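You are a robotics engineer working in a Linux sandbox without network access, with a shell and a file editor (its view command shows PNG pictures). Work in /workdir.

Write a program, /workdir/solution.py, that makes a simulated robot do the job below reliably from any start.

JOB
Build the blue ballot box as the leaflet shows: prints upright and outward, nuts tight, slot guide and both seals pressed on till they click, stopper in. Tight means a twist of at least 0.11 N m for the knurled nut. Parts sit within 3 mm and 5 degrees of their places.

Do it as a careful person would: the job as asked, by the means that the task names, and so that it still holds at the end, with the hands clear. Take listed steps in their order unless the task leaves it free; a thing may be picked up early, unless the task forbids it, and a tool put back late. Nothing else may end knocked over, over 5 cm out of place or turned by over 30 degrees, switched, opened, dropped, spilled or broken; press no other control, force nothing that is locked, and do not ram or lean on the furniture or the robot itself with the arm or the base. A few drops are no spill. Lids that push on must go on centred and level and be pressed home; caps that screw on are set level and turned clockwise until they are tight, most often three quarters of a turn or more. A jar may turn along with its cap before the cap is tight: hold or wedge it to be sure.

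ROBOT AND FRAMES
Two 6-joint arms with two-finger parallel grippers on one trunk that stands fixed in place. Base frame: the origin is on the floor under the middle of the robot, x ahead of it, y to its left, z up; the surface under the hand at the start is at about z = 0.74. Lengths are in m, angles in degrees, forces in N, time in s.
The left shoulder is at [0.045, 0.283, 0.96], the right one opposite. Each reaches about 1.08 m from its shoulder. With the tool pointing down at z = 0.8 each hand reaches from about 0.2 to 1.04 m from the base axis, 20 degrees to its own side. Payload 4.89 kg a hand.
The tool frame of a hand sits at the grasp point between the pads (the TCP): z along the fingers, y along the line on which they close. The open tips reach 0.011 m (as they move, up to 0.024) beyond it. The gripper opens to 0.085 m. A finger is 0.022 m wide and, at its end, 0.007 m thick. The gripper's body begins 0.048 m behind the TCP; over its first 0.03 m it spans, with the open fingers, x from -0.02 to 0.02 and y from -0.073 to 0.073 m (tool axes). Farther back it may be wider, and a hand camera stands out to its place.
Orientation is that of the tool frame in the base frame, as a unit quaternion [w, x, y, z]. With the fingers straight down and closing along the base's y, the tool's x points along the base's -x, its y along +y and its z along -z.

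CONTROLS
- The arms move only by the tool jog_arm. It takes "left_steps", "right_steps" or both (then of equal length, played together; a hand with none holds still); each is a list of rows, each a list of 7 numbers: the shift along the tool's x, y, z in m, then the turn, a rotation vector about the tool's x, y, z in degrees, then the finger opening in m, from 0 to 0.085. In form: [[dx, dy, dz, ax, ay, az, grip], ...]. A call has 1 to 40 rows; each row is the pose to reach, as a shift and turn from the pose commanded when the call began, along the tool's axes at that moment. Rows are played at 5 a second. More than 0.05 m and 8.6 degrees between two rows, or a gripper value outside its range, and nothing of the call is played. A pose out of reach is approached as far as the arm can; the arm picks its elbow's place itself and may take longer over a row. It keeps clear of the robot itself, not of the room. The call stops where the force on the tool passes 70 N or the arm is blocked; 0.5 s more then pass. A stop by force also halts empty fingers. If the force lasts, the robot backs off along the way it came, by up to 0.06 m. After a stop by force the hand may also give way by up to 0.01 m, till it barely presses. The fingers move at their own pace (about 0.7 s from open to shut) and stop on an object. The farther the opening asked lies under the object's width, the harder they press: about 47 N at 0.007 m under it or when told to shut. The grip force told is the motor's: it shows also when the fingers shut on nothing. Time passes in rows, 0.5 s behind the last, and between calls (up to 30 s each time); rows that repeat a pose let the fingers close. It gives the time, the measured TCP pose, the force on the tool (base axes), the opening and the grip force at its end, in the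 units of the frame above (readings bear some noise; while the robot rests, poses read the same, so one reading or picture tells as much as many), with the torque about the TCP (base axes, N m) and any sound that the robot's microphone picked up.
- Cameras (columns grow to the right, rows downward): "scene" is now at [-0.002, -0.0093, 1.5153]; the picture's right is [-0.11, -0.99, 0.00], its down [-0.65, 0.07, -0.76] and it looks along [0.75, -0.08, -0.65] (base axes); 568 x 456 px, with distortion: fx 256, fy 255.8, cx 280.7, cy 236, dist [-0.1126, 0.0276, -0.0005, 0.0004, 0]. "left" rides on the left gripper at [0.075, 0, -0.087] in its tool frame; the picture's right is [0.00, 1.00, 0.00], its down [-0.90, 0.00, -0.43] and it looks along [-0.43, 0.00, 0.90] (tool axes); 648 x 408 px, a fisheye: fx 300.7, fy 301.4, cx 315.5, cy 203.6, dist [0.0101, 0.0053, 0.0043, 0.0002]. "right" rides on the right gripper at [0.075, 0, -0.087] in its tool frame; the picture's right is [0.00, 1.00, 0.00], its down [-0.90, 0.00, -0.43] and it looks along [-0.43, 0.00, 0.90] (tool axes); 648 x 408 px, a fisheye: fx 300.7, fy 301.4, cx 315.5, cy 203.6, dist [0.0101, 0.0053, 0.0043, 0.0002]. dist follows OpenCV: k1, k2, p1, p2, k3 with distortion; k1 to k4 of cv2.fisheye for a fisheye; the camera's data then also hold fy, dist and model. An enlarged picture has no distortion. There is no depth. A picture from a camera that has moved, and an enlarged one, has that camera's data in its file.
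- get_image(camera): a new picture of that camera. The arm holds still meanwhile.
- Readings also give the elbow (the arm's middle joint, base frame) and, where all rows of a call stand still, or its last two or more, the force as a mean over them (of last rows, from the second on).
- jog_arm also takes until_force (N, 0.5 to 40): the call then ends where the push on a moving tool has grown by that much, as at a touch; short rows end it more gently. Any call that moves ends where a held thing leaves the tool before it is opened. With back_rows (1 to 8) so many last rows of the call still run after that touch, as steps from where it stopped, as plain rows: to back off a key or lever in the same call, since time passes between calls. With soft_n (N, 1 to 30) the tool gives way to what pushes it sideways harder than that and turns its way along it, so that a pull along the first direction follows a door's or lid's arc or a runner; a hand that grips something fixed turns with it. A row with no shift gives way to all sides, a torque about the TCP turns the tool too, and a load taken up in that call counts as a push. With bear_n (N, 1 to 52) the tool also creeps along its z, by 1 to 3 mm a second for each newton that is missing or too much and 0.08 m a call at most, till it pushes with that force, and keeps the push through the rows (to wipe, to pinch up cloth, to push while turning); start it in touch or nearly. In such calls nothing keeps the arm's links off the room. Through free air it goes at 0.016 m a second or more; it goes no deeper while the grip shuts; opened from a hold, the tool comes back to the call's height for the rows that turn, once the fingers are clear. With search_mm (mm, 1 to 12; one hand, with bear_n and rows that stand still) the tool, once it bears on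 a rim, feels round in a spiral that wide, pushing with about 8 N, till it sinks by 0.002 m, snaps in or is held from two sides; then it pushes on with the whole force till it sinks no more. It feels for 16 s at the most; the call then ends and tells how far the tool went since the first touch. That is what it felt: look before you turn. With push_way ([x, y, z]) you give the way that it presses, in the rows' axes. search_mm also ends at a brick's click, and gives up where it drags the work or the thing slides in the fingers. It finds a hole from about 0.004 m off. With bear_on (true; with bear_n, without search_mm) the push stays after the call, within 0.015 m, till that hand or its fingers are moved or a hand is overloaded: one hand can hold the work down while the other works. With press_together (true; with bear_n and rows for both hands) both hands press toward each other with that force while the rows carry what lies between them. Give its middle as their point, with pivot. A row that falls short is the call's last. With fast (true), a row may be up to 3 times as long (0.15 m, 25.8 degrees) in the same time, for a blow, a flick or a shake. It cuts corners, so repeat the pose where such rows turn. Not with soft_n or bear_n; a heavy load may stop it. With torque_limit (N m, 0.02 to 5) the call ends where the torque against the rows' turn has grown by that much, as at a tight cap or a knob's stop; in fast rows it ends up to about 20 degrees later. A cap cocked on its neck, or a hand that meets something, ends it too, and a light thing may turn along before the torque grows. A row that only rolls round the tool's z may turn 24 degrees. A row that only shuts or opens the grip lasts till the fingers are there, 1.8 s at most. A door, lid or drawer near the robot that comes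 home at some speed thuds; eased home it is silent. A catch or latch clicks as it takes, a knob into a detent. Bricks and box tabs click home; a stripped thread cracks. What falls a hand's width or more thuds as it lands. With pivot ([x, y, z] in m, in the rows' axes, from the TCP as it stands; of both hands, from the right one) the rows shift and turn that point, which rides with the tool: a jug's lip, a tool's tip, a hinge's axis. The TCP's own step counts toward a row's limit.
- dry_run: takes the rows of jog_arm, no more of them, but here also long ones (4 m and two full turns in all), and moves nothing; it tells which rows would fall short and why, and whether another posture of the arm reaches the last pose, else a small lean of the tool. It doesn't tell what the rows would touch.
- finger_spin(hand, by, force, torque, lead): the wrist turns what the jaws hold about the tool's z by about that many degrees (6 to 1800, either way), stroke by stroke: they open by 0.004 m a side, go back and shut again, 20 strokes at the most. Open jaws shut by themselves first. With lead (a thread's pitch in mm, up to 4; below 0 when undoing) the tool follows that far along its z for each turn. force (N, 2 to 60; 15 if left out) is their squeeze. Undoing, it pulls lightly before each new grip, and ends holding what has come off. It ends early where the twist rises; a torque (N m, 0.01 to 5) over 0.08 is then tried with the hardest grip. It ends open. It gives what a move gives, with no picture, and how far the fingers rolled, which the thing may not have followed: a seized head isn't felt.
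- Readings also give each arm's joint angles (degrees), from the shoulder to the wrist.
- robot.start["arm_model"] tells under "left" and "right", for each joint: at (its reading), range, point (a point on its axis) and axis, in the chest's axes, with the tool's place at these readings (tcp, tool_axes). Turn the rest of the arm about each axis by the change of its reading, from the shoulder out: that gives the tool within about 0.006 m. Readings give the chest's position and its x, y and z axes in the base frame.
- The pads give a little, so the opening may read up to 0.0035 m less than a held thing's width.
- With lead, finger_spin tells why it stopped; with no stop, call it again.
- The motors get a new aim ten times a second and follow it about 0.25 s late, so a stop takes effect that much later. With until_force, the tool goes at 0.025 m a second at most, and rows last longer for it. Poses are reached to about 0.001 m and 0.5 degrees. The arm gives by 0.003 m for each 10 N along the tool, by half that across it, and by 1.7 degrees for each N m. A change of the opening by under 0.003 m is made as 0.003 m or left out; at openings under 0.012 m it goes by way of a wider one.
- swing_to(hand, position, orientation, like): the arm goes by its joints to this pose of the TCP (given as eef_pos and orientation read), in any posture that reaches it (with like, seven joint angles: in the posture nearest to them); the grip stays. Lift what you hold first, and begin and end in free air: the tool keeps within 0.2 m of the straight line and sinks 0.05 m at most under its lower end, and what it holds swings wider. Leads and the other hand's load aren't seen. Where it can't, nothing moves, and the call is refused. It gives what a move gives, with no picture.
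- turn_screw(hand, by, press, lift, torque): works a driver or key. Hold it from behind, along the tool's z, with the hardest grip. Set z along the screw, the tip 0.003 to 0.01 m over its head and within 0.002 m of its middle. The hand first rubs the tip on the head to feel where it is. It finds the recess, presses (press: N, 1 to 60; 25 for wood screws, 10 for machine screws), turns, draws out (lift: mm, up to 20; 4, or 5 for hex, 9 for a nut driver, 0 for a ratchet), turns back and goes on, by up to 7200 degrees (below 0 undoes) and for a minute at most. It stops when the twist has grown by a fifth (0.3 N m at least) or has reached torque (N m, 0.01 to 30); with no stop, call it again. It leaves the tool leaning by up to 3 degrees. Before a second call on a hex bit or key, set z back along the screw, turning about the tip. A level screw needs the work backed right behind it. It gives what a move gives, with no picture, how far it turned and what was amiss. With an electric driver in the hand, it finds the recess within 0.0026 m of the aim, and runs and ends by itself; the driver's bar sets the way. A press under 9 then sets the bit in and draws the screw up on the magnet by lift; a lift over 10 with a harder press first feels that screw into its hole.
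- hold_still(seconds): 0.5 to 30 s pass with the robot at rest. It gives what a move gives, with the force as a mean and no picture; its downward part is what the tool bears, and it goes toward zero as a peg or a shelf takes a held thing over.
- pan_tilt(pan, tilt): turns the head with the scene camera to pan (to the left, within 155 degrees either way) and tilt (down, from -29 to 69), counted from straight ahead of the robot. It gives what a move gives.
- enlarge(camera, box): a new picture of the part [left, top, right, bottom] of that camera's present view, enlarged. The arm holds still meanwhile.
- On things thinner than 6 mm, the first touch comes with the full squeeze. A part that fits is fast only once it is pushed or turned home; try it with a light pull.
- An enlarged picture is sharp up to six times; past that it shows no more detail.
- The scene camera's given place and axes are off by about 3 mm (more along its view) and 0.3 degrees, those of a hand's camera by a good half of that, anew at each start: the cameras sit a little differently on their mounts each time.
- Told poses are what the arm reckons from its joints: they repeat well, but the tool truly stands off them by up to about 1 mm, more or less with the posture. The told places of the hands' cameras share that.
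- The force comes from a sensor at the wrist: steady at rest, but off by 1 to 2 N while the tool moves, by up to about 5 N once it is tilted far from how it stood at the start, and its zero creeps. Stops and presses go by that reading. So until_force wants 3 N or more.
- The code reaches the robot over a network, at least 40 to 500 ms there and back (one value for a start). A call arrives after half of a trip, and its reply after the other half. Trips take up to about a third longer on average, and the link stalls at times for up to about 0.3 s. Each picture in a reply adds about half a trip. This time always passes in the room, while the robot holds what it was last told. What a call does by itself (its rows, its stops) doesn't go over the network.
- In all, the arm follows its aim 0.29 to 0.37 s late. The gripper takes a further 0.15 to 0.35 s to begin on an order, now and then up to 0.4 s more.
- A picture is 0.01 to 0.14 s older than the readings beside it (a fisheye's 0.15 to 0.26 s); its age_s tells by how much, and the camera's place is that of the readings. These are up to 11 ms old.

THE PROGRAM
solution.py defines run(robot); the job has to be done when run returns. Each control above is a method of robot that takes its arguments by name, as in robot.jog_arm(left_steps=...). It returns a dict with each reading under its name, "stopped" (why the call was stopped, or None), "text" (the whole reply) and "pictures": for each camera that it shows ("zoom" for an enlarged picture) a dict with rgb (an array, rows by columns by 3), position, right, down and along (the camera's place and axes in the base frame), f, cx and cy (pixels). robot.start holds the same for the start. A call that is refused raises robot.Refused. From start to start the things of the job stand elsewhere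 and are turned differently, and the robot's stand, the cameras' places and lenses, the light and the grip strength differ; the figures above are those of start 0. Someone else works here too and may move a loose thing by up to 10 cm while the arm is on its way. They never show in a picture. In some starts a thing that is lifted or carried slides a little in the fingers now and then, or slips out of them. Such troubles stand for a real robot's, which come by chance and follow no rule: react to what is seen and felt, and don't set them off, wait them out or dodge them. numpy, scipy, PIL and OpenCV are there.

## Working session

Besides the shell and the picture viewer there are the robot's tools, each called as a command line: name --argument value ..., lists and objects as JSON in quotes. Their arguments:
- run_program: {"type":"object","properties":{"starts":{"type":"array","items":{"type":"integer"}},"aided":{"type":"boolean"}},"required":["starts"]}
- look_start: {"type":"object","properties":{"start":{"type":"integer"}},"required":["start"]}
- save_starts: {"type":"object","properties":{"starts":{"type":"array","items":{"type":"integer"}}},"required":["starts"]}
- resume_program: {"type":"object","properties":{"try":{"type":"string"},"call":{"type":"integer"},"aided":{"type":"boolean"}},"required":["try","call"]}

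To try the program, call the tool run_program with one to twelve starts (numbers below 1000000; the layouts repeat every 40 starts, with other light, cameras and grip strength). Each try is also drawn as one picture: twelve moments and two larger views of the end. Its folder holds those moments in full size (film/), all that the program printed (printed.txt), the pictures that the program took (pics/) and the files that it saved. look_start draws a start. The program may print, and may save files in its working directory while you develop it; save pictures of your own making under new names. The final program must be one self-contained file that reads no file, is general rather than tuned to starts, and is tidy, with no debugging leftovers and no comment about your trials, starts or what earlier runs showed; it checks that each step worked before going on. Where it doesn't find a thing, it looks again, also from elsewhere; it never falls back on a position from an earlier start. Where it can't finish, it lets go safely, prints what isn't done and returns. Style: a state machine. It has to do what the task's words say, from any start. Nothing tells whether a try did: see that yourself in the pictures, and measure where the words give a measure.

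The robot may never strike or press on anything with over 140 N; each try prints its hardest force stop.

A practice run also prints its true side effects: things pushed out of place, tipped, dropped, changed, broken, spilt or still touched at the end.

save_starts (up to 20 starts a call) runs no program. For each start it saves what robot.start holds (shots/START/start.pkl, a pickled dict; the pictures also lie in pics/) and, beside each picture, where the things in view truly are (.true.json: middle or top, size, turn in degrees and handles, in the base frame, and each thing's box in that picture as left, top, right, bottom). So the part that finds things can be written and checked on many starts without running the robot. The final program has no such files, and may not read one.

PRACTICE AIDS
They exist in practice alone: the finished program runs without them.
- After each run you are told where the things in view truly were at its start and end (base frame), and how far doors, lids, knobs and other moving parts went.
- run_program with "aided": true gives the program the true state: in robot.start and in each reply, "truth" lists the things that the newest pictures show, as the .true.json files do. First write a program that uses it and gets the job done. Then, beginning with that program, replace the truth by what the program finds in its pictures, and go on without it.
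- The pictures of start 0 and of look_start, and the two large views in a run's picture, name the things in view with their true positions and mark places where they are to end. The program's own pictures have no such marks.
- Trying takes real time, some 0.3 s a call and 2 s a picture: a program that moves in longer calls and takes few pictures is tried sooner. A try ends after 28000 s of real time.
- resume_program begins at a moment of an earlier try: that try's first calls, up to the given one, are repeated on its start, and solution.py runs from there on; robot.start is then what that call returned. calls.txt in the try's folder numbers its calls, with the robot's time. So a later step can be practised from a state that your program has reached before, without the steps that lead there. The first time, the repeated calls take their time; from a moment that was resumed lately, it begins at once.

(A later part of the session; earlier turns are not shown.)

```bash
cd /workdir && cat dev/p8_skills.py
```

```text
# ---------------------------------------------------------------- looking

SPOTS = [(0.72, 0.22), (0.93, 0.22), (0.93, 0.04), (0.72, 0.04),
         (0.72, -0.62), (0.93, -0.62), (0.93, -0.38), (0.72, -0.38), (0.72, -0.15), (0.93, -0.15)]
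HELD = np.array([1.2 * MM, 0.4 * MM, 1.2 * MM, 0.4, 1.3, 0.4])
IN_PLANE = np.array([1, 0, 1, 0, 1, 0])
PADS = at(z=0.014)
SUSPICIOUS, CONVINCING = 0.15, 0.22


def fit_near(view, shape, pose, spreads, screens):
    """The shape's pose within these spreads, or None; the farther off a pose is, the better it has to fit."""
    best, best_share = refine([view], shape, pose, spreads[0], screens, 4.0)
    for spread, enough, lead in zip(spreads, (0.95, 0.85, 0.6), (0.02, 0.08, 0.08)):
        if best_share < enough:
            seen, share = locate([view], shape, pose, spread, screens)
            if share > best_share + lead:
                best, best_share = seen, share
    return best if best_share > 0.48 else None


class Crew:
    """Both arms at the bench: moving about and looking at things."""

    def __init__(self, robot):
        self.robot = robot
        self.right, self.left = Arm(robot, "right"), Arm(robot, "left")
        self.bench = Bench()

    def other(self, arm):
        return self.left if arm is self.right else self.right

    def obstacles(self, arm, *without, berth=BERTH):
        other = self.other(arm)
        return np.vstack([self.bench.boxes(arm.load, other.load, *without), other.space(other.pose, berth)])

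    def go(self, arm, goal):
        stops = arm.route(goal, self.obstacles(arm)) or arm.route(goal, self.obstacles(arm, berth=0.0))
        if not stops:
            raise Trouble(f"the {arm.name} hand has no free way")
        arm.travel(stops)

    def park(self, arm, wide=False):
        goal = at(0.45 - 0.13 * wide, (0.5 + 0.15 * wide) * arm.side, 1.05) @ DOWN
        if apart(arm.pose, goal) > 0.01:
            self.go(arm, goal)

    def view(self, arm, points):
        view, other = arm.view(points), self.other(arm)
        view.screens.append((hand_shape(other.gap), other.pose))
        return view

    def scan(self, spots, yaw=0.0):
        """A view of the table round each of these spots."""
        views = []
        for x, y in spots:
            arm, point = self.left if y > 0 else self.right, np.array([x, y, TABLE])
            self.park(self.other(arm))
            self.go(arm, arm.within_reach(arm.sighting(point, 0.42, yaw * arm.side, 60 * (x - 0.8))))
            if arm.trust < 0.85 and arm.gap > WIDE - 3 * MM:
                arm.calibrate()
            views.append(self.view(arm, point + np.array([(0.15 * i, 0.17 * j, 0) for i, j in SIGNS])))
        return views

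    def search(self, kind):
        """Looks all over for the base, the plate or the rack, the second time from the side."""
        for yaw in (0, -35):
            if not self.bench.all(kind):
                self.bench.survey(self.scan([(x + 0.001 * yaw, y + 0.002 * yaw) for x, y in SPOTS], yaw))
        if not self.bench.all(kind):
            raise Hopeless(f"no {kind} is to be seen")

    def close_looks(self, corners):
        """Views of the space within these corners from near by, from above and from two sides."""
        middle, screens = corners.mean(0), self.bench.screens()
        arm = self.left if middle[1] > 0 else self.right
        near = 0.17 + 0.7 * np.ptp(corners, axis=0).max()
        self.park(self.other(arm))
        arm.grip, obstacles, options, views = WIDE, self.obstacles(arm), [], []
        for extra, yaw, tilt in itertools.product((0, 0.08), range(-120, 121, 30), (-12, 10, 30)):
            T = arm.sighting(middle, near + extra, yaw, tilt)
            eye = (T @ arm.mount)[:3, 3]
            cost = 0.3 * arm.strain([T], WIDE, obstacles) + 3 * extra
            if cost < 0.6:
                options.append((T, unit(eye - middle), cost + hidden(middle + 0.4 * (corners - middle), eye, screens).mean() * 2))
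        while options and len(views) < 3:
            def worth(option):
                novelty = min((norm(option[1] - unit(view.eye - middle)) for view in views), default=option[1][2] ** 2)
                return novelty - option[2]
            self.go(arm, max(options, key=worth)[0])
            views.append(self.view(arm, corners))
        return views

    def inspect(self, kind, pose, hints=()):
        """Finds out from near by how such a thing lies that seems to be about there; gives it, or None."""
        shape = SHAPES[kind]
        views = self.close_looks(apply(pose, shape.corners + np.sign(shape.corners - shape.middle) * 8 * MM))
        pose, weight = self.bench.find_fallen(kind, views, [pose, *hints]) if views else (None, 0.0)
        return self.bench.add(kind, pose) if weight > CONVINCING else None

    def hunt(self, kind, near, hints=()):
        """Finds a part however it lies: round that place first, then all over the table."""
        near = np.maximum(near, [self.bench.edge + 0.08, -1])
        spots = sorted(SPOTS, key=lambda spot: norm(spot - near))
        looks = [(near, yaw) for yaw in (0, -60, 35)] + [(spot, yaw) for yaw in (0, -50) for spot in spots]
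        mirages = []
        for spot, yaw in looks:
            self.left.grip = self.right.grip = WIDE
            views = self.scan([spot], yaw)
            for _ in range(2):
                pose, weight = self.bench.find_fallen(kind, views, hints, mirages)
                if weight < SUSPICIOUS:
                    break
                if thing := self.inspect(kind, pose, [T for T in hints if apart(T, pose) < 0.05]):
                    return thing
                mirages.append(pose)
        raise Hopeless(f"no {kind} is to be seen")

    def look_again(self, thing):
        """Makes sure of how a part lies."""
        self.bench.things.remove(thing)
        return self.inspect(thing.kind, thing.pose) or self.hunt(thing.kind, thing.pose[:2, 3])

    def back_in_slot(self, panel):
        """Looks whether a lost panel has dropped into a slot of the rack or of the box, and tells if so."""
        for carrier in {carrier for pose, carrier in panel.haunts if pose[2, 3] < TABLE + 0.02 and lean_of(pose) < ASKEW}:
            slots = [pose for pose, each in panel.haunts if each is carrier]
            views = self.close_looks(np.vstack([apply(pose, panel.shape.corners) for pose in slots]))
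            if (pose := in_slot(panel.kind, views, slots, self.bench.screens())) is not None:
                return bool(self.bench.add(panel.kind, pose, carrier))
        return False

    def follow(self, carrier):
        """Looks whether a carrier has been moved with all that is on it, and tells if so."""
        return self.bench.find_moved(carrier, self.scan([carrier.pose[:2, 3]])[0])

    def find_again(self, thing):
        """Finds a thing that wasn't at its place: moved along with its carrier, fallen back, or elsewhere."""
        root = self.bench.root(thing)
        if self.bench.with_riders(root)[1:] and (self.follow(root) or self.bench.with_riders(thing)[1:]):
            return
        self.bench.things.remove(thing)
        if thing.kind in ("base", "rack"):
            return self.search(thing.kind)
        thing.haunts = thing.haunts or self.bench.haunts(thing)
        if thing.kind in PANELS:
            return self.back_in_slot(thing) or self.hunt(thing.kind, thing.pose[:2, 3], [thing.pose])
        found = self.hunt(thing.kind, thing.pose[:2, 3], [pose for pose, _ in thing.haunts])
        for pose, carrier in thing.haunts:
            if apart(pose, found.pose) < 5 * MM and lean_of(found.pose) < ASKEW and not thing.fitted:
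                found.carrier = carrier
        self.bench.fence()

    def measure(self, arm, thing):
        """The thing's pose in a new picture; None if it isn't about where it was."""
        view = self.view(arm, apply(thing.pose, thing.shape.corners))
        return fit_near(view, thing.shape, thing.pose, [thing.spread(), thing.spread(4)], self.bench.screens(thing))

    def update(self, arm, thing):
        """Measures a thing anew, and makes sure that the plan for it still holds."""
        before, pose = thing.pose, self.measure(arm, thing)
        if pose is None:
            raise Trouble(f"the {thing.kind} isn't where it was", thing)
        flat = thing.kind in SUPPORTS and lean_of(before) < 1.5
        self.bench.move(thing, levelled(pose, before[2, 3]) if flat else pose)
        if apart(before, pose) > 8 * MM:
            raise Trouble(f"the {thing.kind} has been moved")

    def look_over(self, thing):
        """Measures the base or the plate on it from above, with the right hand empty."""
        arm = self.right
        self.go(arm, arm.within_reach(arm.sighting(thing.pose[:3, 3] * [1, 1, 0] + UP * (TABLE + 0.12), 0.26, 10, 0)))
        self.update(arm, thing)

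    def measure_load(self, arm, view, free=1.0):
        """Finds how the load lies in the fingers; free weights the ways in which it may have shifted."""
        thing, pads = arm.load, arm.pose @ PADS
        slip = IN_PLANE + [0, 0, 0, 2 * (thing.kind == "top"), 0, 0]
        spreads = [HELD * np.maximum(free * (1 + scale * slip), 0.01) for scale in (0, 2, 6)]
        seen = fit_near(view, thing.shape.moved(inv(PADS) @ arm.hold), pads, spreads, self.bench.screens(thing))
        if seen is None:
            raise Trouble(f"the {thing.kind} can't be made out in the fingers", thing)
        arm.hold = inv(arm.pose) @ seen @ inv(PADS) @ arm.hold
        thing.pose = arm.pose @ arm.hold

    def own_look(self, arm):
        """Measures the load with its hand's camera, which sees a panel only edge on."""
        view = self.view(arm, apply(arm.load.pose, arm.load.shape.corners))
        self.measure_load(arm, view, 1 - IN_PLANE if arm.load.kind in PANELS else 1.0)

    def side_look(self, drop):
        """Measures the right hand's panel against the base with the left camera, from clear of its way down."""
        left, right, base = self.left, self.right, self.bench.one("base")
        panel = right.load
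        obstacles = np.vstack([self.obstacles(left), right.space(at(z=-drop) @ right.pose)])
        poses = [left.sighting(panel.pose[:3, 3], distance, yaw, 45) for distance in (0.33, 0.4) for yaw in range(-110, 1, 10)]
        costs = [left.strain([T], left.gap, obstacles) - 30 * clearance(left.links(T), obstacles)
                 - 3 * abs(T[:3, 2] @ panel.pose[:3, 1]) for T in poses]
        if np.isinf(min(costs)):
            raise Trouble("the left hand can't get a look at the panel")
        self.go(left, poses[np.argmin(costs)])
        view = self.view(left, np.vstack([apply(thing.pose, thing.shape.corners) for thing in (panel, base)]))
        frame = [base] + self.bench.all("post")
        seen = fit_near(view, joined(frame), base.pose, [RESTING * [0.5, 0.5, 1.7, 0.7, 0.7, 0.15]], self.bench.screens(*frame))
        if seen is not None:
            view.camera = base.pose @ inv(seen) @ view.camera
        self.measure_load(right, view, IN_PLANE)

    def rod_shift(self, arm, seat):
        """How far the seat's rod stands from where the plate puts it."""
        base = self.bench.one("base")
        shaft = Shape([rod(seat.corner, FLOOR + POST_HIGH + PLATE)])
        view = self.view(arm, apply(base.pose, shaft.corners))
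        seen = fit_near(view, shaft, base.pose, [[0.7 * MM, 0.7 * MM, 0.2 * MM, 0.01, 0.01, 0.01]], self.bench.screens(base))
        return np.eye(4) if seen is None else at(*(seen - base.pose)[:2, 3])

    def confirm(self, arm, thing):
        """Sees that a part sits in its place, looking a second time from farther off if need be."""
        for yaw in (None, 20, -30):
            if yaw:
                self.go(arm, arm.within_reach(arm.sighting(apply(thing.pose, thing.shape.middle), 0.26, yaw, 15)))
            pose = self.measure(arm, thing)
            if pose is not None and apart(pose, thing.pose) < 3 * MM and lean_of(pose) < 4:
                return pose
        raise Trouble(f"the {thing.kind} doesn't sit in its place", thing)


def tick_height(view, panel):
    """How far over the panel's middle the print's red tick shows, which is in its upper half; 0 if it doesn't show."""
    x, z = np.meshgrid(np.arange(-30, 31) * MM, np.arange(5, 105) * MM)
    red = sample(np.float32(tinted(view, "red")[0]), view.project(apply(panel.pose, np.dstack([x, 0 * x, z])))) > 0.5
    return z[red].mean() - panel.shape.middle[2] if red.sum() > 40 else 0.0


# ---------------------------------------------------------------- handling

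PROBES = [(0, 0), (1.2, 0), (-1.2, 0), (0, 1.3), (0, -1.3), (1.2, 1.3), (-1.2, -1.3), (1.2, -1.3), (-1.2, 1.3)]
FLIP = site(z=PANEL_HIGH) @ rx(180)
NUT_PITCH, STROKE, TIGHT = 0.8 * MM, 320, 0.16


class Builder(Crew):
    """The hands' skills; each raises Trouble where it finds that it didn't work."""

    def stand_by(self, arm, thing, grip):
        """Brings the open fingers near a thing and measures it from there."""
        arm.grip = grip.width + grip.spare
        self.go(arm, thing.pose @ grip.pose @ at(z=-STAND_OFF))
        self.update(arm, thing)

    def pinch(self, arm, thing, grip):
        """Moves in and shuts the fingers; at the base's low rim their tips go right down to its floor."""
        T = thing.pose @ grip.pose @ at(z=2 * MM * (thing.kind == "base"))
        near = T @ at(z=-0.025)
        arm.play(arm.line(arm.aim, near, 0.015) + arm.line(near, T, 0.005) + [T], until_force=6)
        if apart(arm.pose, T) > 4 * MM:
            raise Trouble(f"the fingers met something on the way to the {thing.kind}", thing)
        arm.fingers(0.0)
        thing.width, thing.source, arm.hold = grip.width, thing.pose, inv(arm.pose) @ thing.pose

    def close_on(self, arm, thing, grip):
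        self.pinch(arm, thing, grip)
        if not arm.grips(grip.width):
            raise Trouble(f"the fingers missed the {thing.kind}", thing)
        arm.hold[1, 3] = inv(grip.pose)[1, 3]

    def lift(self, arm, thing, grip):
        self.stand_by(arm, thing, grip)
        self.close_on(arm, thing, grip)
        arm.load, thing.haunts, thing.carrier = thing, self.bench.haunts(thing), None
        arm.shift(at(z=LIFTS[thing.kind]) @ arm.aim, 0.01)

    def pick(self, arm, things, ways):
        """Lifts the first of the things that the hand can carry along one of the ways; tells if there was one."""
        for thing in things:
            obstacles = self.obstacles(arm, thing)
            if choice := best_grip(arm, thing, GRIPS[thing.kind], ways, obstacles, obstacles):
                self.lift(arm, thing, choice[0])
                return True
        return False

    def let_go(self, arm, spare=8 * MM):
        arm.load = None
        arm.fingers(min(WIDE, max(13 * MM, arm.gap + spare)))
        arm.shift(arm.within_reach(arm.aim @ at(z=-STAND_OFF)))

    def slide(self, arm, thing, goal):
        """Pinches a thing that carries others and slides it along the table."""
        self.park(self.other(arm))
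< truncated lines 292-295 >
...thing, grip)
        self.close_on(arm, thing, grip)
        origin = thing.pose @ thing.origin
        arm.play([T @ inv(arm.hold) for T in sliding(thing.pose, goal, 0.005)], until_force=25)
        self.bench.move(thing, levelled(arm.pose @ arm.hold, TABLE))
        thing.origin = inv(thing.pose) @ origin
        self.let_go(arm)
        self.update(arm, thing)
        if apart(thing.pose, goal) > 0.012:
            raise Trouble(f"the {thing.kind} didn't slide all the way")

    def set_down(self, arm, pose, blind=False):
        """Lowers the load to that pose; blind, it is lowered by feel alone and the fingers open wider."""
        thing = arm.load
        self.go(arm, at(z=0.025) @ pose @ inv(arm.hold))
        if not blind:
            self.own_look(arm)
            arm.shift(at(z=6 * MM) @ pose @ inv(arm.hold))
        arm.sink(np.arange(1, 33 if blind else 11) * MM, 4)
        self.let_go(arm, 0.025 if blind else 8 * MM)
        thing.pose, thing.haunts = pose, []

    def put_aside(self, thing, avoid):
        """Sets a part on a free spot of the table, upright or a quarter turn nearer to that."""
        spots, turned_over = free_spots(self.bench, self.right, thing, avoid), lean_of(thing.pose) > 20
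        for arm in (self.right, self.left):
            if choice := spots and righting(arm, thing, spots, self.bench.boxes(thing)):
                break
        else:
            raise Trouble(f"no hand can get at the {thing.kind}", thing)
        self.park(self.other(arm))
        self.lift(arm, thing, choice[0])
        self.set_down(arm, choice[1][-1])
        if turned_over:
            self.look_again(thing)

    def put_away(self, arm, avoid=NOTHING, blind=False):
        """Sets whatever the hand holds on a free spot of the table, or else back where it came from."""
        if thing := arm.load:
            ways = []
            if thing.kind in PANELS:
                ways = placings(thing, free_spots(self.bench, arm, thing, avoid), DOWN @ rx(40) @ arm.hold)
            elif thing.kind != "top":
                attitude = thing.pose if lean_of(thing.pose) > 20 else ry(0)
                ways = placings(thing, free_spots(self.bench, self.right, thing, avoid), attitude)
            way = easiest(arm, ways, self.obstacles(arm))
            self.set_down(arm, way[-1] if way else thing.source, blind)

    def draw_back(self, arm):
        """Frees an empty hand along its fingers, and raises a full one."""
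        if arm.load:
            arm.shift(arm.within_reach(at(z=np.clip(1.0 - arm.pose[2, 3], 0.02, 0.13)) @ arm.pose), 0.01)
        elif clearance(arm.body(arm.pose, arm.gap), self.bench.boxes()) < 0.03:
            self.let_go(arm)

    def tow(self, panel):
        """Drags a fallen panel toward the table's edge with two fingertips pressed on it."""
        small, obstacles = small_parts(self.bench), self.obstacles(self.left, panel)
        way = (towing_way(self.bench, self.left, panel, obstacles, self.bench.boxes(panel))
               or towing_way(self.bench, self.left, panel, obstacles, self.bench.boxes(panel, *small)))
        if not way:
            raise Trouble(f"the {panel.kind} panel is hemmed in", panel)
        lane = np.vstack([panel.shape.boxes(T @ resting(panel.shape, rx(90))) for T in way])
        if thing := next((thing for thing in small if clearance(lane, thing.boxes()) < 3 * MM), None):
            return self.put_aside(thing, np.vstack([lane, FINISHED.boxes(self.bench.one("base").pose)]))
        flat = abs(panel.pose[2, 1]) > 0.995
        gap, high = 0.04 * flat, apply(panel.pose, panel.shape.middle)[2] - TABLE + 2 * MM
        tips = [at(z=high + finger_tip(gap)) @ pointing(yaw) for yaw in range(0, 360, 30)]
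        options = [(arm, [T @ tool for T in way[:count]]) for count in (len(way), 12, 6, 3)[not flat:]
                   for arm in (self.left, self.right) for tool in tips]
        costs = [arm.strain(poses, gap, self.bench.boxes(panel)) - len(poses) for arm, poses in options]
        if np.isinf(min(costs)):
            raise Trouble(f"no hand can get at the {panel.kind} panel", panel)
        arm, poses = options[np.argmin(costs)]
        self.park(self.other(arm), wide=True)
        arm.grip = gap
        self.go(arm, at(z=0.025) @ poses[0])
        arm.sink(np.arange(2, 40, 2) * MM, 4)
        arm.drag(poses, 7)
        arm.shift(at(z=0.05) @ arm.aim)
        panel.pose = at(*(arm.pose - poses[0])[:2, 3]) @ panel.pose
        self.look_again(panel)

    def take_up(self, kind):
        """The left hand takes a panel: a fallen one first, else one from the rack; tells if that stands upright."""
        left = self.left
        for _ in range(8):
            panel = next((panel for panel in self.bench.loose(kind) if not panel.carrier), None)
            if not panel:
                if self.pick(left, self.bench.loose(kind), [[]]):
                    return True
                break
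            self.park(self.right, wide=True)
            obstacles = self.obstacles(left, panel)
            if choice := best_grip(left, panel, edge_grips(panel), [[]], obstacles, obstacles):
                self.stand_by(left, panel, choice[0])
                self.pinch(left, panel, choice[0])
                left.shift(left.within_reach(at(z=0.09) @ left.aim), 0.006)
                left.load, left.hold, panel.haunts = panel, squared(left.hold), []
                left.check_load()
                left.hold = left.hold @ rz(180 * (left.hold[2, 0] < 0))
                left.hold = left.hold @ FLIP if left.hold[2, 2] > 0 else left.hold
                return False
            self.tow(panel)
        raise Trouble(f"the left hand can't get at the {kind} panel")

    def present(self):
        """The left hand holds out its panel, and the right camera measures it; gives the view."""
        left, right = self.left, self.right
        pose = handover_pose(left, right, self.bench.edge, self.bench.boxes(left.load))
        sight = right.sighting(apply(pose, left.load.shape.middle), 0.22, 105 + yaw_of(pose), 45)
        if clearance(right.body(sight, right.gap), left.space(left.pose)) < 0.012:
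            self.park(right, wide=True)
            self.go(left, pose @ inv(left.hold))
        self.go(right, sight)
        self.go(left, pose @ inv(left.hold))
        face = self.view(right, apply(left.load.pose, left.load.shape.corners))
        self.measure_load(left, face)
        tick = tick_height(face, left.load) if left.load.kind == "printed" else MM
        if angle_between(left.load.pose, pose) > 2:
            self.go(left, pose @ inv(left.hold))
        return tick

    def pass_panel(self, kind):
        """The left hand takes a panel and holds it out with its print upright; the right takes it by its top edge."""
        left, right = self.left, self.right
        upright = bool(left.load) or self.take_up(kind)
        panel, grip = left.load, taking_over(kind)
        for _ in range(3):
            tick = self.present()
            if tick > 0 or tick == 0 and upright:
                break
            left.hold, upright = left.hold @ FLIP, tick < 0
        else:
            raise Trouble("the panel's print can't be made out")
        right.grip = 0.02
        self.go(right, panel.pose @ grip.pose @ at(z=-0.04))
        self.measure_load(left, self.view(right, apply(panel.pose, panel.shape.corners)), 2 * (1 - IN_PLANE))
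        self.close_on(right, panel, grip)
        right.load, right.hold = panel, right.hold @ rz(180 * (tick == 0))
        self.let_go(left)
        self.go(left, at(0.6, 0.35, 1.05) @ pointing(-90, 40))

    def align(self, arm, seat):
        """Brings the load over its seat and measures both; gives the pose in which it will sit."""
        host, top = self.bench.one(seat.host), self.bench.one("top")
        poses = seat.poses(self.bench)
        costs = [way_strain(arm, seat.way(T), inv(arm.hold), arm.load.width, self.obstacles(arm)) for T in poses]
        local = inv(host.pose) @ poses[np.argmin(costs)]

        def over():
            return at(z=seat.hover) @ host.pose @ local @ inv(arm.hold)

        arm.load.haunts.append((seat.way(host.pose @ local)[1], None))
        self.go(arm, over())
        if arm.load is not top:
            self.update(arm, top if top.fitted else host)
        for _ in range(3):
            if apart(over(), arm.pose) > 3 * MM or angle_between(over(), arm.pose) > 1.5:
                arm.shift(over())
            self.own_look(arm)
            if seat.kind in PANELS:
                self.side_look(seat.hover)
            if apart(over(), arm.pose) < 4 * MM and angle_between(over(), arm.pose) < 2:
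                break
        return (np.eye(4) if seat.corner is None else self.rod_shift(arm, seat)) @ host.pose @ local

    def settle(self, arm, pose):
        """Moves the load's foot to that pose, making up for how the arm misses its aim."""
        aim = pose @ inv(arm.hold)
        for _ in range(5):
            arm.play(arm.line(arm.aim, aim, 0.005) + [aim])
            miss = (pose - arm.load.pose)[:3, 3]
            if norm(miss[:2]) < 0.55 * MM:
                break
            aim = at(*0.7 * miss) @ aim

    def insert(self, arm, seat, pose):
        """Feels the load into its opening, trying round the aim where it catches, and lowers it till it rests."""
        def height():
            return (arm.load.pose - pose)[2, 3]

        for x, y in PROBES:
            self.settle(arm, pose @ site(x, y, 3) @ at(z=seat.entry))
            arm.sink(np.arange(1, 9 + 0.4 * seat.push) * 0.8 * MM, seat.push)
            if height() < seat.entry - 2.6 * MM:
                break
            arm.shift(at(z=4 * MM) @ arm.aim)
        else:
            raise Trouble(f"the {seat.kind} doesn't find its opening", arm.load if seat.kind in ROUND else None)
        for more in (2, 8, 16):
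            near = max(MM, height() - seat.rest - 3 * MM)
            arm.sink([*np.arange(5 * MM, near, 5 * MM), *(near + np.arange(7) * MM)], seat.push + more)
            if height() < seat.rest + min(4 * MM, 0.3 * (seat.entry - seat.rest)):
                return
        raise Trouble(f"the {seat.kind} sticks on its way down")

    def fetch(self, seat):
        """Gets a part for that seat into the right hand."""
        arm = self.right
        if not self.bench.loose(seat.kind):
            self.hunt(seat.kind, np.array(SPOTS[-2]))
        if seat.kind in PANELS:
            return self.pass_panel(seat.kind)
        self.park(self.left)
        if seat.kind == "top":
            self.look_over(self.bench.one("base"))
        for _ in range(5):
            things = sorted(self.bench.loose(seat.kind), key=lambda thing: norm(thing.pose[:3, 3] - arm.shoulder))
            askew = [thing for thing in things if lean_of(thing.pose) > 20 and thing.kind != "top"]
            if not askew and self.pick(arm, things, [seat.way(T) for T in seat.poses(self.bench)]):
                return
            if seat.kind == "top":
                break
            self.put_aside((askew or things)[0], FINISHED.boxes(self.bench.one("base").pose))
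            self.park(self.left)
        raise Trouble(f"the right hand can't get at the {seat.kind}")

    def fit(self, seat):
        """Sets a part in its seat, unless one has dropped into it, and sees that it sits there."""
        arm = self.right
        thing = next((each for each in self.bench.loose(seat.kind) if seat.holds(self.bench, each)), None)
        if arm.load or not thing:
            if not arm.load:
                self.fetch(seat)
            thing, pose = arm.load, self.align(arm, seat)
            self.insert(arm, seat, pose)
            arm.load, thing.pose, thing.haunts = None, at(z=seat.rest) @ pose, []
            self.let_go(arm)
        seen = self.confirm(arm, thing)
        if seat.kind in ("top", "guide", "nut"):
            thing.pose = levelled(seen, thing.pose[2, 3])
        thing.carrier, thing.fitted, thing.haunts, seat.part = self.bench.one(seat.host), True, [], thing

    def screw_down(self, seat):
        """Runs the nut down its rod in long strokes, then tries that it is tight."""
        arm, nut = self.right, seat.part
        plate = seat.poses(self.bench)[0][2, 3]

        def round_nut(back=0.0):
            return arm.tool((nut.pose @ GRIPS["nut"][0].pose)[:3, 3] + back * UP, -UP, arm.twist(arm.aim))

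        arm.grip = 0.028
        self.go(arm, round_nut(0.035))
        arm.play(arm.line(arm.aim, round_nut(), 0.005), until_force=6)
        stopped = False
        for _ in range(16):
            arm.grip = 0.028
            arm.roll(arm.twist(arm.aim) - STROKE / 2)
            pose = self.measure(arm, nut)
            if pose is None:
                raise Trouble("the nut isn't between the fingers", nut)
            nut.pose = levelled(pose, pose[2, 3])
            if stopped and nut.pose[2, 3] < plate + 1.5 * MM:
                break
            if apart(arm.pose, round_nut()) > MM or lean_of(arm.aim @ DOWN) > 0.7:
                arm.shift(round_nut())
            arm.grip = 0.017
            stopped = arm.roll(STROKE, NUT_PITCH * STROKE / 360, torque_limit=TIGHT + 0.04)
        else:
            raise Trouble("the nut doesn't run down")
        arm.roll(90)
        reply = arm.read(self.robot.finger_spin(hand=arm.name, by=360, lead=NUT_PITCH / MM, torque=TIGHT))
        arm.aim = arm.pose
        self.let_go(arm)
        if "rose to the torque" not in reply["text"]:
            raise Trouble("the nut isn't tight")

    def press_home(self, seat):
        """Presses on the part's top with the fingertips, harder each time, till it clicks; the stopper has no catch."""
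        arm, thing = self.right, seat.part
        arm.grip = 0.013 if thing.kind == "guide" else 0.0
        tips = [T @ at(z=thing.shape.high[2]) @ DOWN @ at(z=-finger_tip(arm.grip)) for T in all_round(seat.symmetry, thing.pose)]
        touch = min(tips, key=lambda T: abs(arm.twist(T) - arm.twist(arm.aim)) + 360 * (abs(arm.twist(T)) > 172))
        arm.fingers(arm.grip)
        self.go(arm, at(z=0.025) @ touch)
        arm.sink([*np.arange(5, 21, 5) * MM, *np.arange(21, 31) * MM], 4)
        proud = (arm.pose - touch)[2, 3]
        if abs(proud) > 5 * MM:
            raise Trouble(f"the fingertips missed the {thing.kind}", thing)
        if proud > 1.8 * MM and thing.kind == "guide":
            thing.pose, thing.fitted, seat.part = at(z=proud) @ thing.pose, False, None
            raise Trouble("the guide hangs over its slot")
        for force in (24, 38, 52):
            if not arm.clicked():
                arm.play([arm.aim] * 10, bear_n=force)
                arm.aim = arm.pose
        way = seat.poses(self.bench)[0][2, 3] - thing.pose[2, 3]
        home = (arm.pose - touch)[2, 3] < way + 1.5 * MM if thing.kind == "stopper" else arm.clicked()
        arm.shift(at(z=0.05) @ touch)
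        if not home:
            raise Trouble(f"the {thing.kind} doesn't go home")
        thing.pose = at(z=way) @ thing.pose
```

```bash
cd /workdir && cat dev/p5_arm.py dev/p9_job.py
```

```text
# ---------------------------------------------------------------- the arms

UPPER_ARM, FOREARM, WRIST_LINK, WRIST_SIDE, HAND_LONG = 0.425, 0.392, 0.1, 0.134, 0.242
WIDE, BERTH = 0.085, 0.035
WRIST = Shape([block(38, 38, (-290, -190))])
TABLE_TOP = Shape([block((-2, 1000), 1500, (-300, 0))])


class Trouble(Exception):
    """A step didn't work out; missed is the thing that wasn't where it should be, if any."""

    def __init__(self, text, missed=None):
        super().__init__(text)
        self.missed = missed


class Hopeless(Trouble):
    """A trouble that no further try would mend."""


def rod_box(a, b, radius):
    along = unit(b - a)
    flat = unit(np.cross(UP, along))
    return np.concatenate([(a + b) / 2, [norm(b - a) / 2 + radius, radius, radius], along, flat, np.cross(along, flat)])


class Arm:
    """One arm with its gripper and camera."""

    def __init__(self, robot, name):
        self.robot, self.name = robot, name
        start = robot.start
        self.side = 1 if name == "left" else -1
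        self.shoulder = np.add(start["chest position"], start["arm_model"][name]["point"][0])
        self.lens = start["pictures"][name]
        self.load, self.hold = None, None
        self.heard, self.table = [], TABLE_TOP.boxes(at(MAP_CORNER[0], 0, TABLE))
        self.read(start)
        self.aim = self.pose
        self.mount = inv(self.pose) @ camera_of(self.lens)
        self.mount_error, self.trust = np.eye(4), 0.0
        self.grip = WIDE

    def read(self, reply):
        w, x, y, z = reply[self.name + "_orientation"]
        self.pose = at(*reply[self.name + "_eef_pos"])
        self.pose[:3, :3] = Rotation.from_quat([x, y, z, w]).as_matrix()
        self.gap = reply[self.name + "_finger_gap"]
        self.force = np.array(reply.get(self.name + "_mean force", reply[self.name + "_contact_force"]))
        self.heard += [line for line in reply.get("text", "").splitlines() if line.startswith("heard")]
        if self.load:
            self.load.pose = self.pose @ self.hold
        return reply

    def wrist(self, position, z):
        """The wrist's centre, the way of the link that leads to it, and the arm plane's normal."""
        centre = position - HAND_LONG * z
        x, y = (centre - self.shoulder)[:2]
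        heading = np.arctan2(y, x) + self.side * np.arcsin(min(1.0, WRIST_SIDE / np.hypot(x, y)))
        normal = np.array([-np.sin(heading), np.cos(heading), 0.0])
        return centre, unit(np.cross(z, normal)), normal

    def twist(self, T):
        """The angle of the last joint at that pose."""
        link = self.wrist(T[:3, 3], T[:3, 2])[1]
        return np.degrees(np.arctan2(-link @ T[:3, 1], -link @ T[:3, 0]))

    def tool(self, position, z, twist):
        link = self.wrist(position, z)[1]
        T = at(*position)
        T[:3, :3] = np.stack([-link, np.cross(link, z), z], 1)
        return T @ rz(-twist)

    def slack(self, T):
        """How much farther the arm could stretch at that pose."""
        centre, link, normal = self.wrist(T[:3, 3], T[:3, 2])
        return UPPER_ARM + FOREARM - norm(np.cross(centre - WRIST_LINK * link - self.shoulder, normal))

    def links(self, T):
        """Boxes round the upper arm, the forearm and the wrist at that pose."""
        centre, link, normal = self.wrist(T[:3, 3], T[:3, 2])
        knee = centre - WRIST_LINK * link
        inward = -self.side * WRIST_SIDE * normal
        end = knee - inward
        span = min(norm(end - self.shoulder), UPPER_ARM + FOREARM)
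        way = unit(end - self.shoulder)
        along = (UPPER_ARM ** 2 - FOREARM ** 2 + span ** 2) / (2 * span)
        elbow = self.shoulder + along * way + np.sqrt(max(0.0, UPPER_ARM ** 2 - along ** 2)) * np.cross(way, normal)
        return np.array([rod_box(self.shoulder + inward, elbow + inward, 0.055), rod_box(elbow, end, 0.045),
                         rod_box(end, knee, 0.05), rod_box(knee, centre, 0.05)])

    def body(self, T, gap):
        """Boxes round the arm's end, the hand and what it holds at that pose."""
        load = [self.load.shape.boxes(T @ self.hold)] if self.load else []
        return np.vstack([self.links(T), hand_shape(gap).boxes(T)] + load)

    def strain(self, poses, gap, obstacles):
        """How awkward these poses are for the hand; infinite where it can't take them."""
        slack = min(self.slack(T) for T in poses)
        twist = max(abs(self.twist(T)) for T in poses) if slack > 4 * MM else np.inf
        if twist > 172:
            return np.inf
        hand = [hand_shape(gap).boxes(T) for T in poses]
        fingers = np.vstack([boxes[:4] for boxes in hand])
        rest = np.vstack([boxes[4:] for boxes in hand] + [self.links(T) for T in poses])
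        cost = twist / 400 + max(0, 1 - slack / 0.025)
        for boxes, least, ample in ((fingers, MM, 8 * MM), (rest, 5 * MM, 14 * MM)):
            room = clearance(boxes, obstacles)
            if room < least or clearance(boxes, self.table) < least:
                return np.inf
            cost += 2 * max(0, 1 - room / ample)
        return cost

    def space(self, T, berth=BERTH):
        """Boxes that the other arm has to keep out of while this one is at that pose."""
        wrist = np.vstack([self.links(T), WRIST.boxes(T)])
        wrist[:, 3:6] += berth
        return np.vstack([wrist, self.body(T, self.gap)])

    def within_reach(self, T):
        """The pose, drawn toward the shoulder as far as the reach asks."""
        while self.slack(T) < 3 * MM:
            T = at(*unit((self.shoulder - T[:3, 3]) * [1, 1, 0]) * 4 * MM) @ T
        return T

    def line(self, a, b, step=0.04):
        """Poses from a to b along a straight line, with the last joint turning within its range."""
        ta, tb = self.twist(a), self.twist(b)
        for count in itertools.count(int(max(apart(a, b) / step, angle_between(a, b) / 8)) + 1):
            poses = [self.tool(a[:3, 3] + s * (b - a)[:3, 3], unit(a[:3, 2] + s * (b - a)[:3, 2]), ta + s * (tb - ta))
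                     for s in np.arange(1, count + 1) / count]
            if count > 80 or max(map(angle_between, [a] + poses, poses)) < 8:
                return poses

    def play(self, poses, **options):
        """Moves through these poses; gives the last reply."""
        for first in range(0, len(poses), 20):
            batch = poses[first:first + 20]
            steps = [inv(self.aim) @ T for T in batch]
            rows = [[*map(float, T[:3, 3]), *map(float, rotvec_of(T)), float(self.grip)] for T in steps]
            reply = self.read(self.robot.jog_arm(**{self.name + "_steps": rows}, **options))
            if "hand out of reach" in reply["text"]:
                self.aim = self.pose
                raise Trouble(f"the {self.name} hand can't get there")
            self.aim = self.pose if reply["stopped"] else batch[-1]
            if reply["stopped"]:
                break
        return reply

    def route(self, goal, obstacles):
        """The stops of the lowest free way to the goal: straight, or up, over and down; None if there is none."""
        gap, obstacles = self.gap if self.load else max(self.gap, self.grip), np.vstack([obstacles, self.table])

        def room(T):
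            return clearance(self.body(T, gap), obstacles)

        def free(a, b, margin):
            return all(room(self.within_reach(T)) > margin for T in self.line(a, b, 0.025))

        start = self.aim
        if room(goal) < -2 * MM:
            return None
        if free(start, goal, 12 * MM):
            return [goal]
        for height in np.arange(min(start[2, 3], goal[2, 3]), 1.2, 0.02):
            a, b = (self.within_reach(at(z=max(0.0, height - T[2, 3])) @ T) for T in (start, goal))
            if (min(room(a), room(b)) > 20 * MM and free(a, b, 20 * MM)
                    and all(free(T, up, min(room(T), 8 * MM) - 4 * MM) for T, up in ((start, a), (goal, b)))):
                return [a, b, goal]
        return None

    def travel(self, stops):
        path, last = [], self.aim
        for stop in stops:
            if apart(last, stop) > MM or angle_between(last, stop) > 0.5:
                path += [self.within_reach(T) for T in self.line(last, stop)] + [stop]
            last = stop
        self.arrive(path + [last])

    def shift(self, goal, step=0.02):
        """A short straight move in free air."""
        self.arrive(self.line(self.aim, goal, step) + [goal] * 2)

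    def arrive(self, path):
        stopped = self.play(path)["stopped"]
        if not stopped and apart(self.pose, self.aim) > 2.5 * MM:
            self.aim = self.pose
            stopped = self.play(self.line(self.aim, path[-1]) + path[-1:])["stopped"]
        self.check_load()
        if stopped or apart(self.pose, path[-1]) > 6 * MM:
            raise Trouble(f"the {self.name} hand was held up on its way")

    def fingers(self, grip):
        self.grip = grip
        self.play([self.aim] * 2)

    def grips(self, width):
        """Whether the fingers have stopped on something of about that width."""
        return max(0.5 * width, width - 4 * MM) < self.gap < width + 3 * MM

    def clicked(self):
        """Whether a catch was heard to take, and not to let go since."""
        sounds = [word for line in self.heard for word in line.replace(",", " ").split() if word in ("snap", "click", "pop")]
        return bool(sounds) and sounds[-1] != "pop"

    def check_load(self):
        if self.load and not self.grips(self.load.width):
            lost, self.load = self.load, None
            lost.haunts = [haunt for haunt in lost.haunts if norm((haunt[0] - lost.pose)[:2, 3]) < 0.1]
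            raise Trouble(f"the {lost.kind} has left the fingers", lost)

    def sink(self, depths, force):
        """Goes straight down by these depths till it meets that force; tells if it did."""
        met = self.play([at(z=-depth) @ self.aim for depth in depths], until_force=force)["stopped"]
        self.check_load()
        return bool(met)

    def drag(self, poses, force):
        """Moves through the places of these poses while the fingertips press down with that force."""
        for first in range(1, len(poses), 6):
            stops = [self.aim] + [at(z=(self.aim - T)[2, 3]) @ T for T in poses[first:first + 6]]
            path = [self.aim] * 3 + [T for a, b in zip(stops, stops[1:]) for T in self.line(a, b, 0.007)]
            stopped, self.aim = self.play(path, bear_n=force)["stopped"], self.pose
            if stopped:
                break

    def roll(self, angle, sinking=0.0, **options):
        """Turns the hand about its own axis; tells if it was stopped."""
        steps = np.linspace(0, 1, int(abs(angle) / 23) + 2)
        return bool(self.play([self.aim @ at(z=sinking * s) @ rz(angle * s) for s in steps], **options)["stopped"])

    def view(self, points, margin=12):
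        """An enlarged picture of the region where these points lie."""
        local = apply(inv(self.pose @ self.mount), points)
        angle = np.arctan2(norm(local[:, :2]), local[:, 2])
        uv = unit(local[:, :2]) * angle[:, None] * self.lens["f"] + [self.lens["cx"], self.lens["cy"]]
        size = np.array(self.lens["rgb"].shape[1::-1])
        low, high = np.clip(uv.min(0) - margin, 0, size), np.clip(uv.max(0) + margin, 0, size)
        half = np.clip((high - low).max() / 2, 54, size.min() / 2)
        middle = np.clip((low + high) / 2, half, size - half)
        box = [int(v) for v in (*(middle - half), *(middle + half))]
        picture = self.robot.enlarge(camera=self.name, box=box)["pictures"]["zoom"]
        view = View(picture, self.pose @ self.mount_error @ inv(self.pose) @ camera_of(picture))
        view.screens = [(hand_shape(self.gap), self.pose)]
        return view

    def sighting(self, point, distance, yaw, tilt):
        """The pose from which the camera has that point just above its fingers."""
        T = pointing(yaw, tilt)
        return at(*(point - apply(T @ self.mount @ rx(9), [0, 0, distance]))) @ T

    def calibrate(self):
        """Finds how the camera truly sits from where the open fingers show."""
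        pads = Shape([], [apply(inv(self.mount), line) for line in pad_outlines(self.gap)])
        camera = self.pose @ self.mount
        view = self.view(apply(camera, pads.points))
        view.screens = []
        seen, share = locate([view], pads, camera, [2 * MM, 2 * MM, 3.5 * MM, 0.15, 0.15, 0.15], tries=8)
        if share > self.trust:
            self.mount_error, self.trust = self.mount @ inv(seen) @ self.pose @ self.mount_error, share


# ---------------------------------------------------------------- the job

State = enum.Enum("State", "SURVEY MAKE_ROOM POSTS PANELS RACK TOP NUTS SEALS GUIDE STOPPER CHECK RECOVER GIVE_UP END")
FITTING = {State.POSTS: (["post"], State.PANELS), State.PANELS: (PANELS, State.TOP), State.TOP: (["top"], State.NUTS),
           State.NUTS: (["nut"], State.SEALS), State.SEALS: (["seal"], State.GUIDE),
           State.GUIDE: (["guide"], State.STOPPER), State.STOPPER: (["stopper"], State.CHECK)}
PATIENCE, MOST_STEPS = 8, 150


class Job:
    """The state machine: each state does one piece of work and gives the next state."""

    def __init__(self, robot):
        self.robot = robot
        self.builder = Builder(robot)
        self.bench = self.builder.bench
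        self.seats = box_seats()
        self.state = self.interrupted = State.SURVEY
        self.trouble, self.setbacks = None, 0

    def run(self):
        for count in itertools.count():
            if self.state is State.END:
                break
            self.state = self.step() if count < MOST_STEPS else self.give_up()

    def step(self):
        """Does the present state's work; whatever goes wrong in it leads to RECOVER, and in the end to GIVE_UP."""
        handlers = {State.SURVEY: self.survey, State.MAKE_ROOM: self.make_room, State.RACK: self.draw_rack,
                    State.CHECK: self.check, State.RECOVER: self.recover, State.GIVE_UP: self.give_up}
        try:
            return handlers.get(self.state, self.fit_next)()
        except Exception as trouble:
            print(f"{self.state.name}: {trouble}")
            if self.state is not State.RECOVER:
                self.interrupted = self.state
            self.trouble, self.setbacks = trouble, self.setbacks + 1
            return State.GIVE_UP if self.setbacks >= PATIENCE or isinstance(trouble, Hopeless) else State.RECOVER

    def survey(self):
        views = self.builder.scan(SPOTS)
        self.bench.edge = table_edge(views)
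        self.builder.left.table = self.builder.right.table = TABLE_TOP.boxes(at(self.bench.edge, 0, TABLE))
        self.bench.survey(views)
        for kind in ("base", "top", "rack"):
            self.builder.search(kind)
        for thing in small_parts(self.bench):
            if lean_of(thing.pose) > ASKEW:
                self.builder.look_again(thing)
        return State.MAKE_ROOM

    def make_room(self):
        """Clears small parts away and slides the base to where the right hand reaches all of it."""
        arm, base = self.builder.right, self.bench.one("base")
        goal = base_place(self.bench, arm, self.seats)
        avoid = np.vstack([swept(BASE, base.pose, goal), FINISHED.boxes(goal)])
        if arm.load:
            self.builder.put_away(arm, avoid)
        elif thing := in_the_way(self.bench, arm, goal):
            self.builder.put_aside(thing, avoid)
        elif goal is not base.pose:
            self.builder.slide(arm, base, goal)
        else:
            self.setbacks = 0
            return State.POSTS
        return State.MAKE_ROOM

    def draw_rack(self):
        """Draws the rack a little nearer, by an empty slot, where its other panels are out of reach."""
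        left, rack = self.builder.left, self.bench.one("rack")
        if any(panel.fitted for panel in self.bench.all("window")) and not left.load and not self.builder.right.load:
            goal = rack_place(self.bench, left)
            if goal is not rack.pose:
                self.builder.slide(left, rack, goal)
        return State.PANELS

    def fit_next(self):
        kinds, following = FITTING[self.state]
        seat = next((seat for seat in self.seats if seat.kind in kinds and not seat.done), None)
        if not seat:
            return following
        if not seat.part:
            self.builder.right.heard.clear()
            self.builder.fit(seat)
        if seat.kind == "nut":
            self.builder.screw_down(seat)
        elif seat.kind in ("seal", "guide", "stopper"):
            self.builder.press_home(seat)
        seat.done, self.setbacks = True, 0
        return State.RACK if self.state is State.PANELS else self.state

    def check(self):
        """Takes a last look at the finished box, and takes the hands away."""
        arm = self.builder.right
        self.builder.look_over(self.bench.one("top"))
        for seat in self.seats:
            if seat.kind in ("seal", "stopper"):
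                self.builder.confirm(arm, seat.part)
        self.builder.park(arm)
        self.builder.park(self.builder.left)
        print("The ballot box is built.")
        return State.END

    def recover(self):
        """Draws the hands back, and finds again what was missed."""
        missed = getattr(self.trouble, "missed", None)
        right, left = self.builder.right, self.builder.left
        for arm in sorted((left, right), key=lambda arm: bool(arm.load)):
            self.builder.draw_back(arm)
            if arm is left and not left.load:
                self.builder.park(left)
        if right.load and right.load.kind not in PANELS and (right.load is missed or right.load.kind == "top"):
            self.builder.put_away(right, FINISHED.boxes(self.bench.one("base").pose), blind=right.load is missed)
        if self.setbacks % 2 == 0 and not right.load and not left.load:
            for base in self.bench.all("base"):
                self.builder.follow(base)
        if missed in self.bench.things and missed not in (right.load, left.load):
            self.builder.find_again(missed)
        for seat in self.seats:
            if seat.part and seat.part not in self.bench.things:
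                seat.part, seat.done = None, False
        return {State.CHECK: State.POSTS, State.PANELS: State.RACK}.get(self.interrupted, self.interrupted)

    def give_up(self):
        """Sets down what the hands hold, takes them away and tells what is left to do."""
        for arm in (self.builder.right, self.builder.left):
            for action in (self.builder.draw_back, self.builder.put_away, self.builder.park):
                try:
                    action(arm)
                except Exception as trouble:
                    print(trouble)
        left = collections.Counter(seat.kind for seat in self.seats if not seat.done)
        print("Not done:", ", ".join(f"{count} x {kind}" for kind, count in left.items()) or "the last check")
        return State.END


def run(robot):
    Job(robot).run()
```

```bash
cd /workdir && cat runs/034_start2033/printed.txt | head -60; grep -n "missed" runs/034_start2033/trace.txt | head; ls runs/034_start2033
```

```text
POSTS: the post has left the fingers
TOP: the fingers missed the top
TOP: the fingers missed the top
TOP: the fingers missed the top
TOP: the fingers missed the top
TOP: the fingers missed the top
TOP: the fingers missed the top
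The ballot box is built.
 651 1991.5 end wall 2825 cpu 504
166: 251  678.9 TROUBLE the fingers missed the top | close_on < lift < pick < fetch < fit < fit_next < step
180: 267  740.4 TROUBLE the fingers missed the top | close_on < lift < pick < fetch < fit < fit_next < step
194: 286  840.1 TROUBLE the fingers missed the top | close_on < lift < pick < fetch < fit < fit_next < step
208: 303  906.9 TROUBLE the fingers missed the top | close_on < lift < pick < fetch < fit < fit_next < step
222: 322 1007.1 TROUBLE the fingers missed the top | close_on < lift < pick < fetch < fit < fit_next < step
236: 339 1071.2 TROUBLE the fingers missed the top | close_on < lift < pick < fetch < fit < fit_next < step
calls.txt
cp.pkl
film
film.png
log00.pkl
log01.pkl
log02.pkl
log03.pkl
log04.pkl
log05.pkl
log06.pkl
pics
printed.txt
solution.py
texts.txt
trace.txt
```

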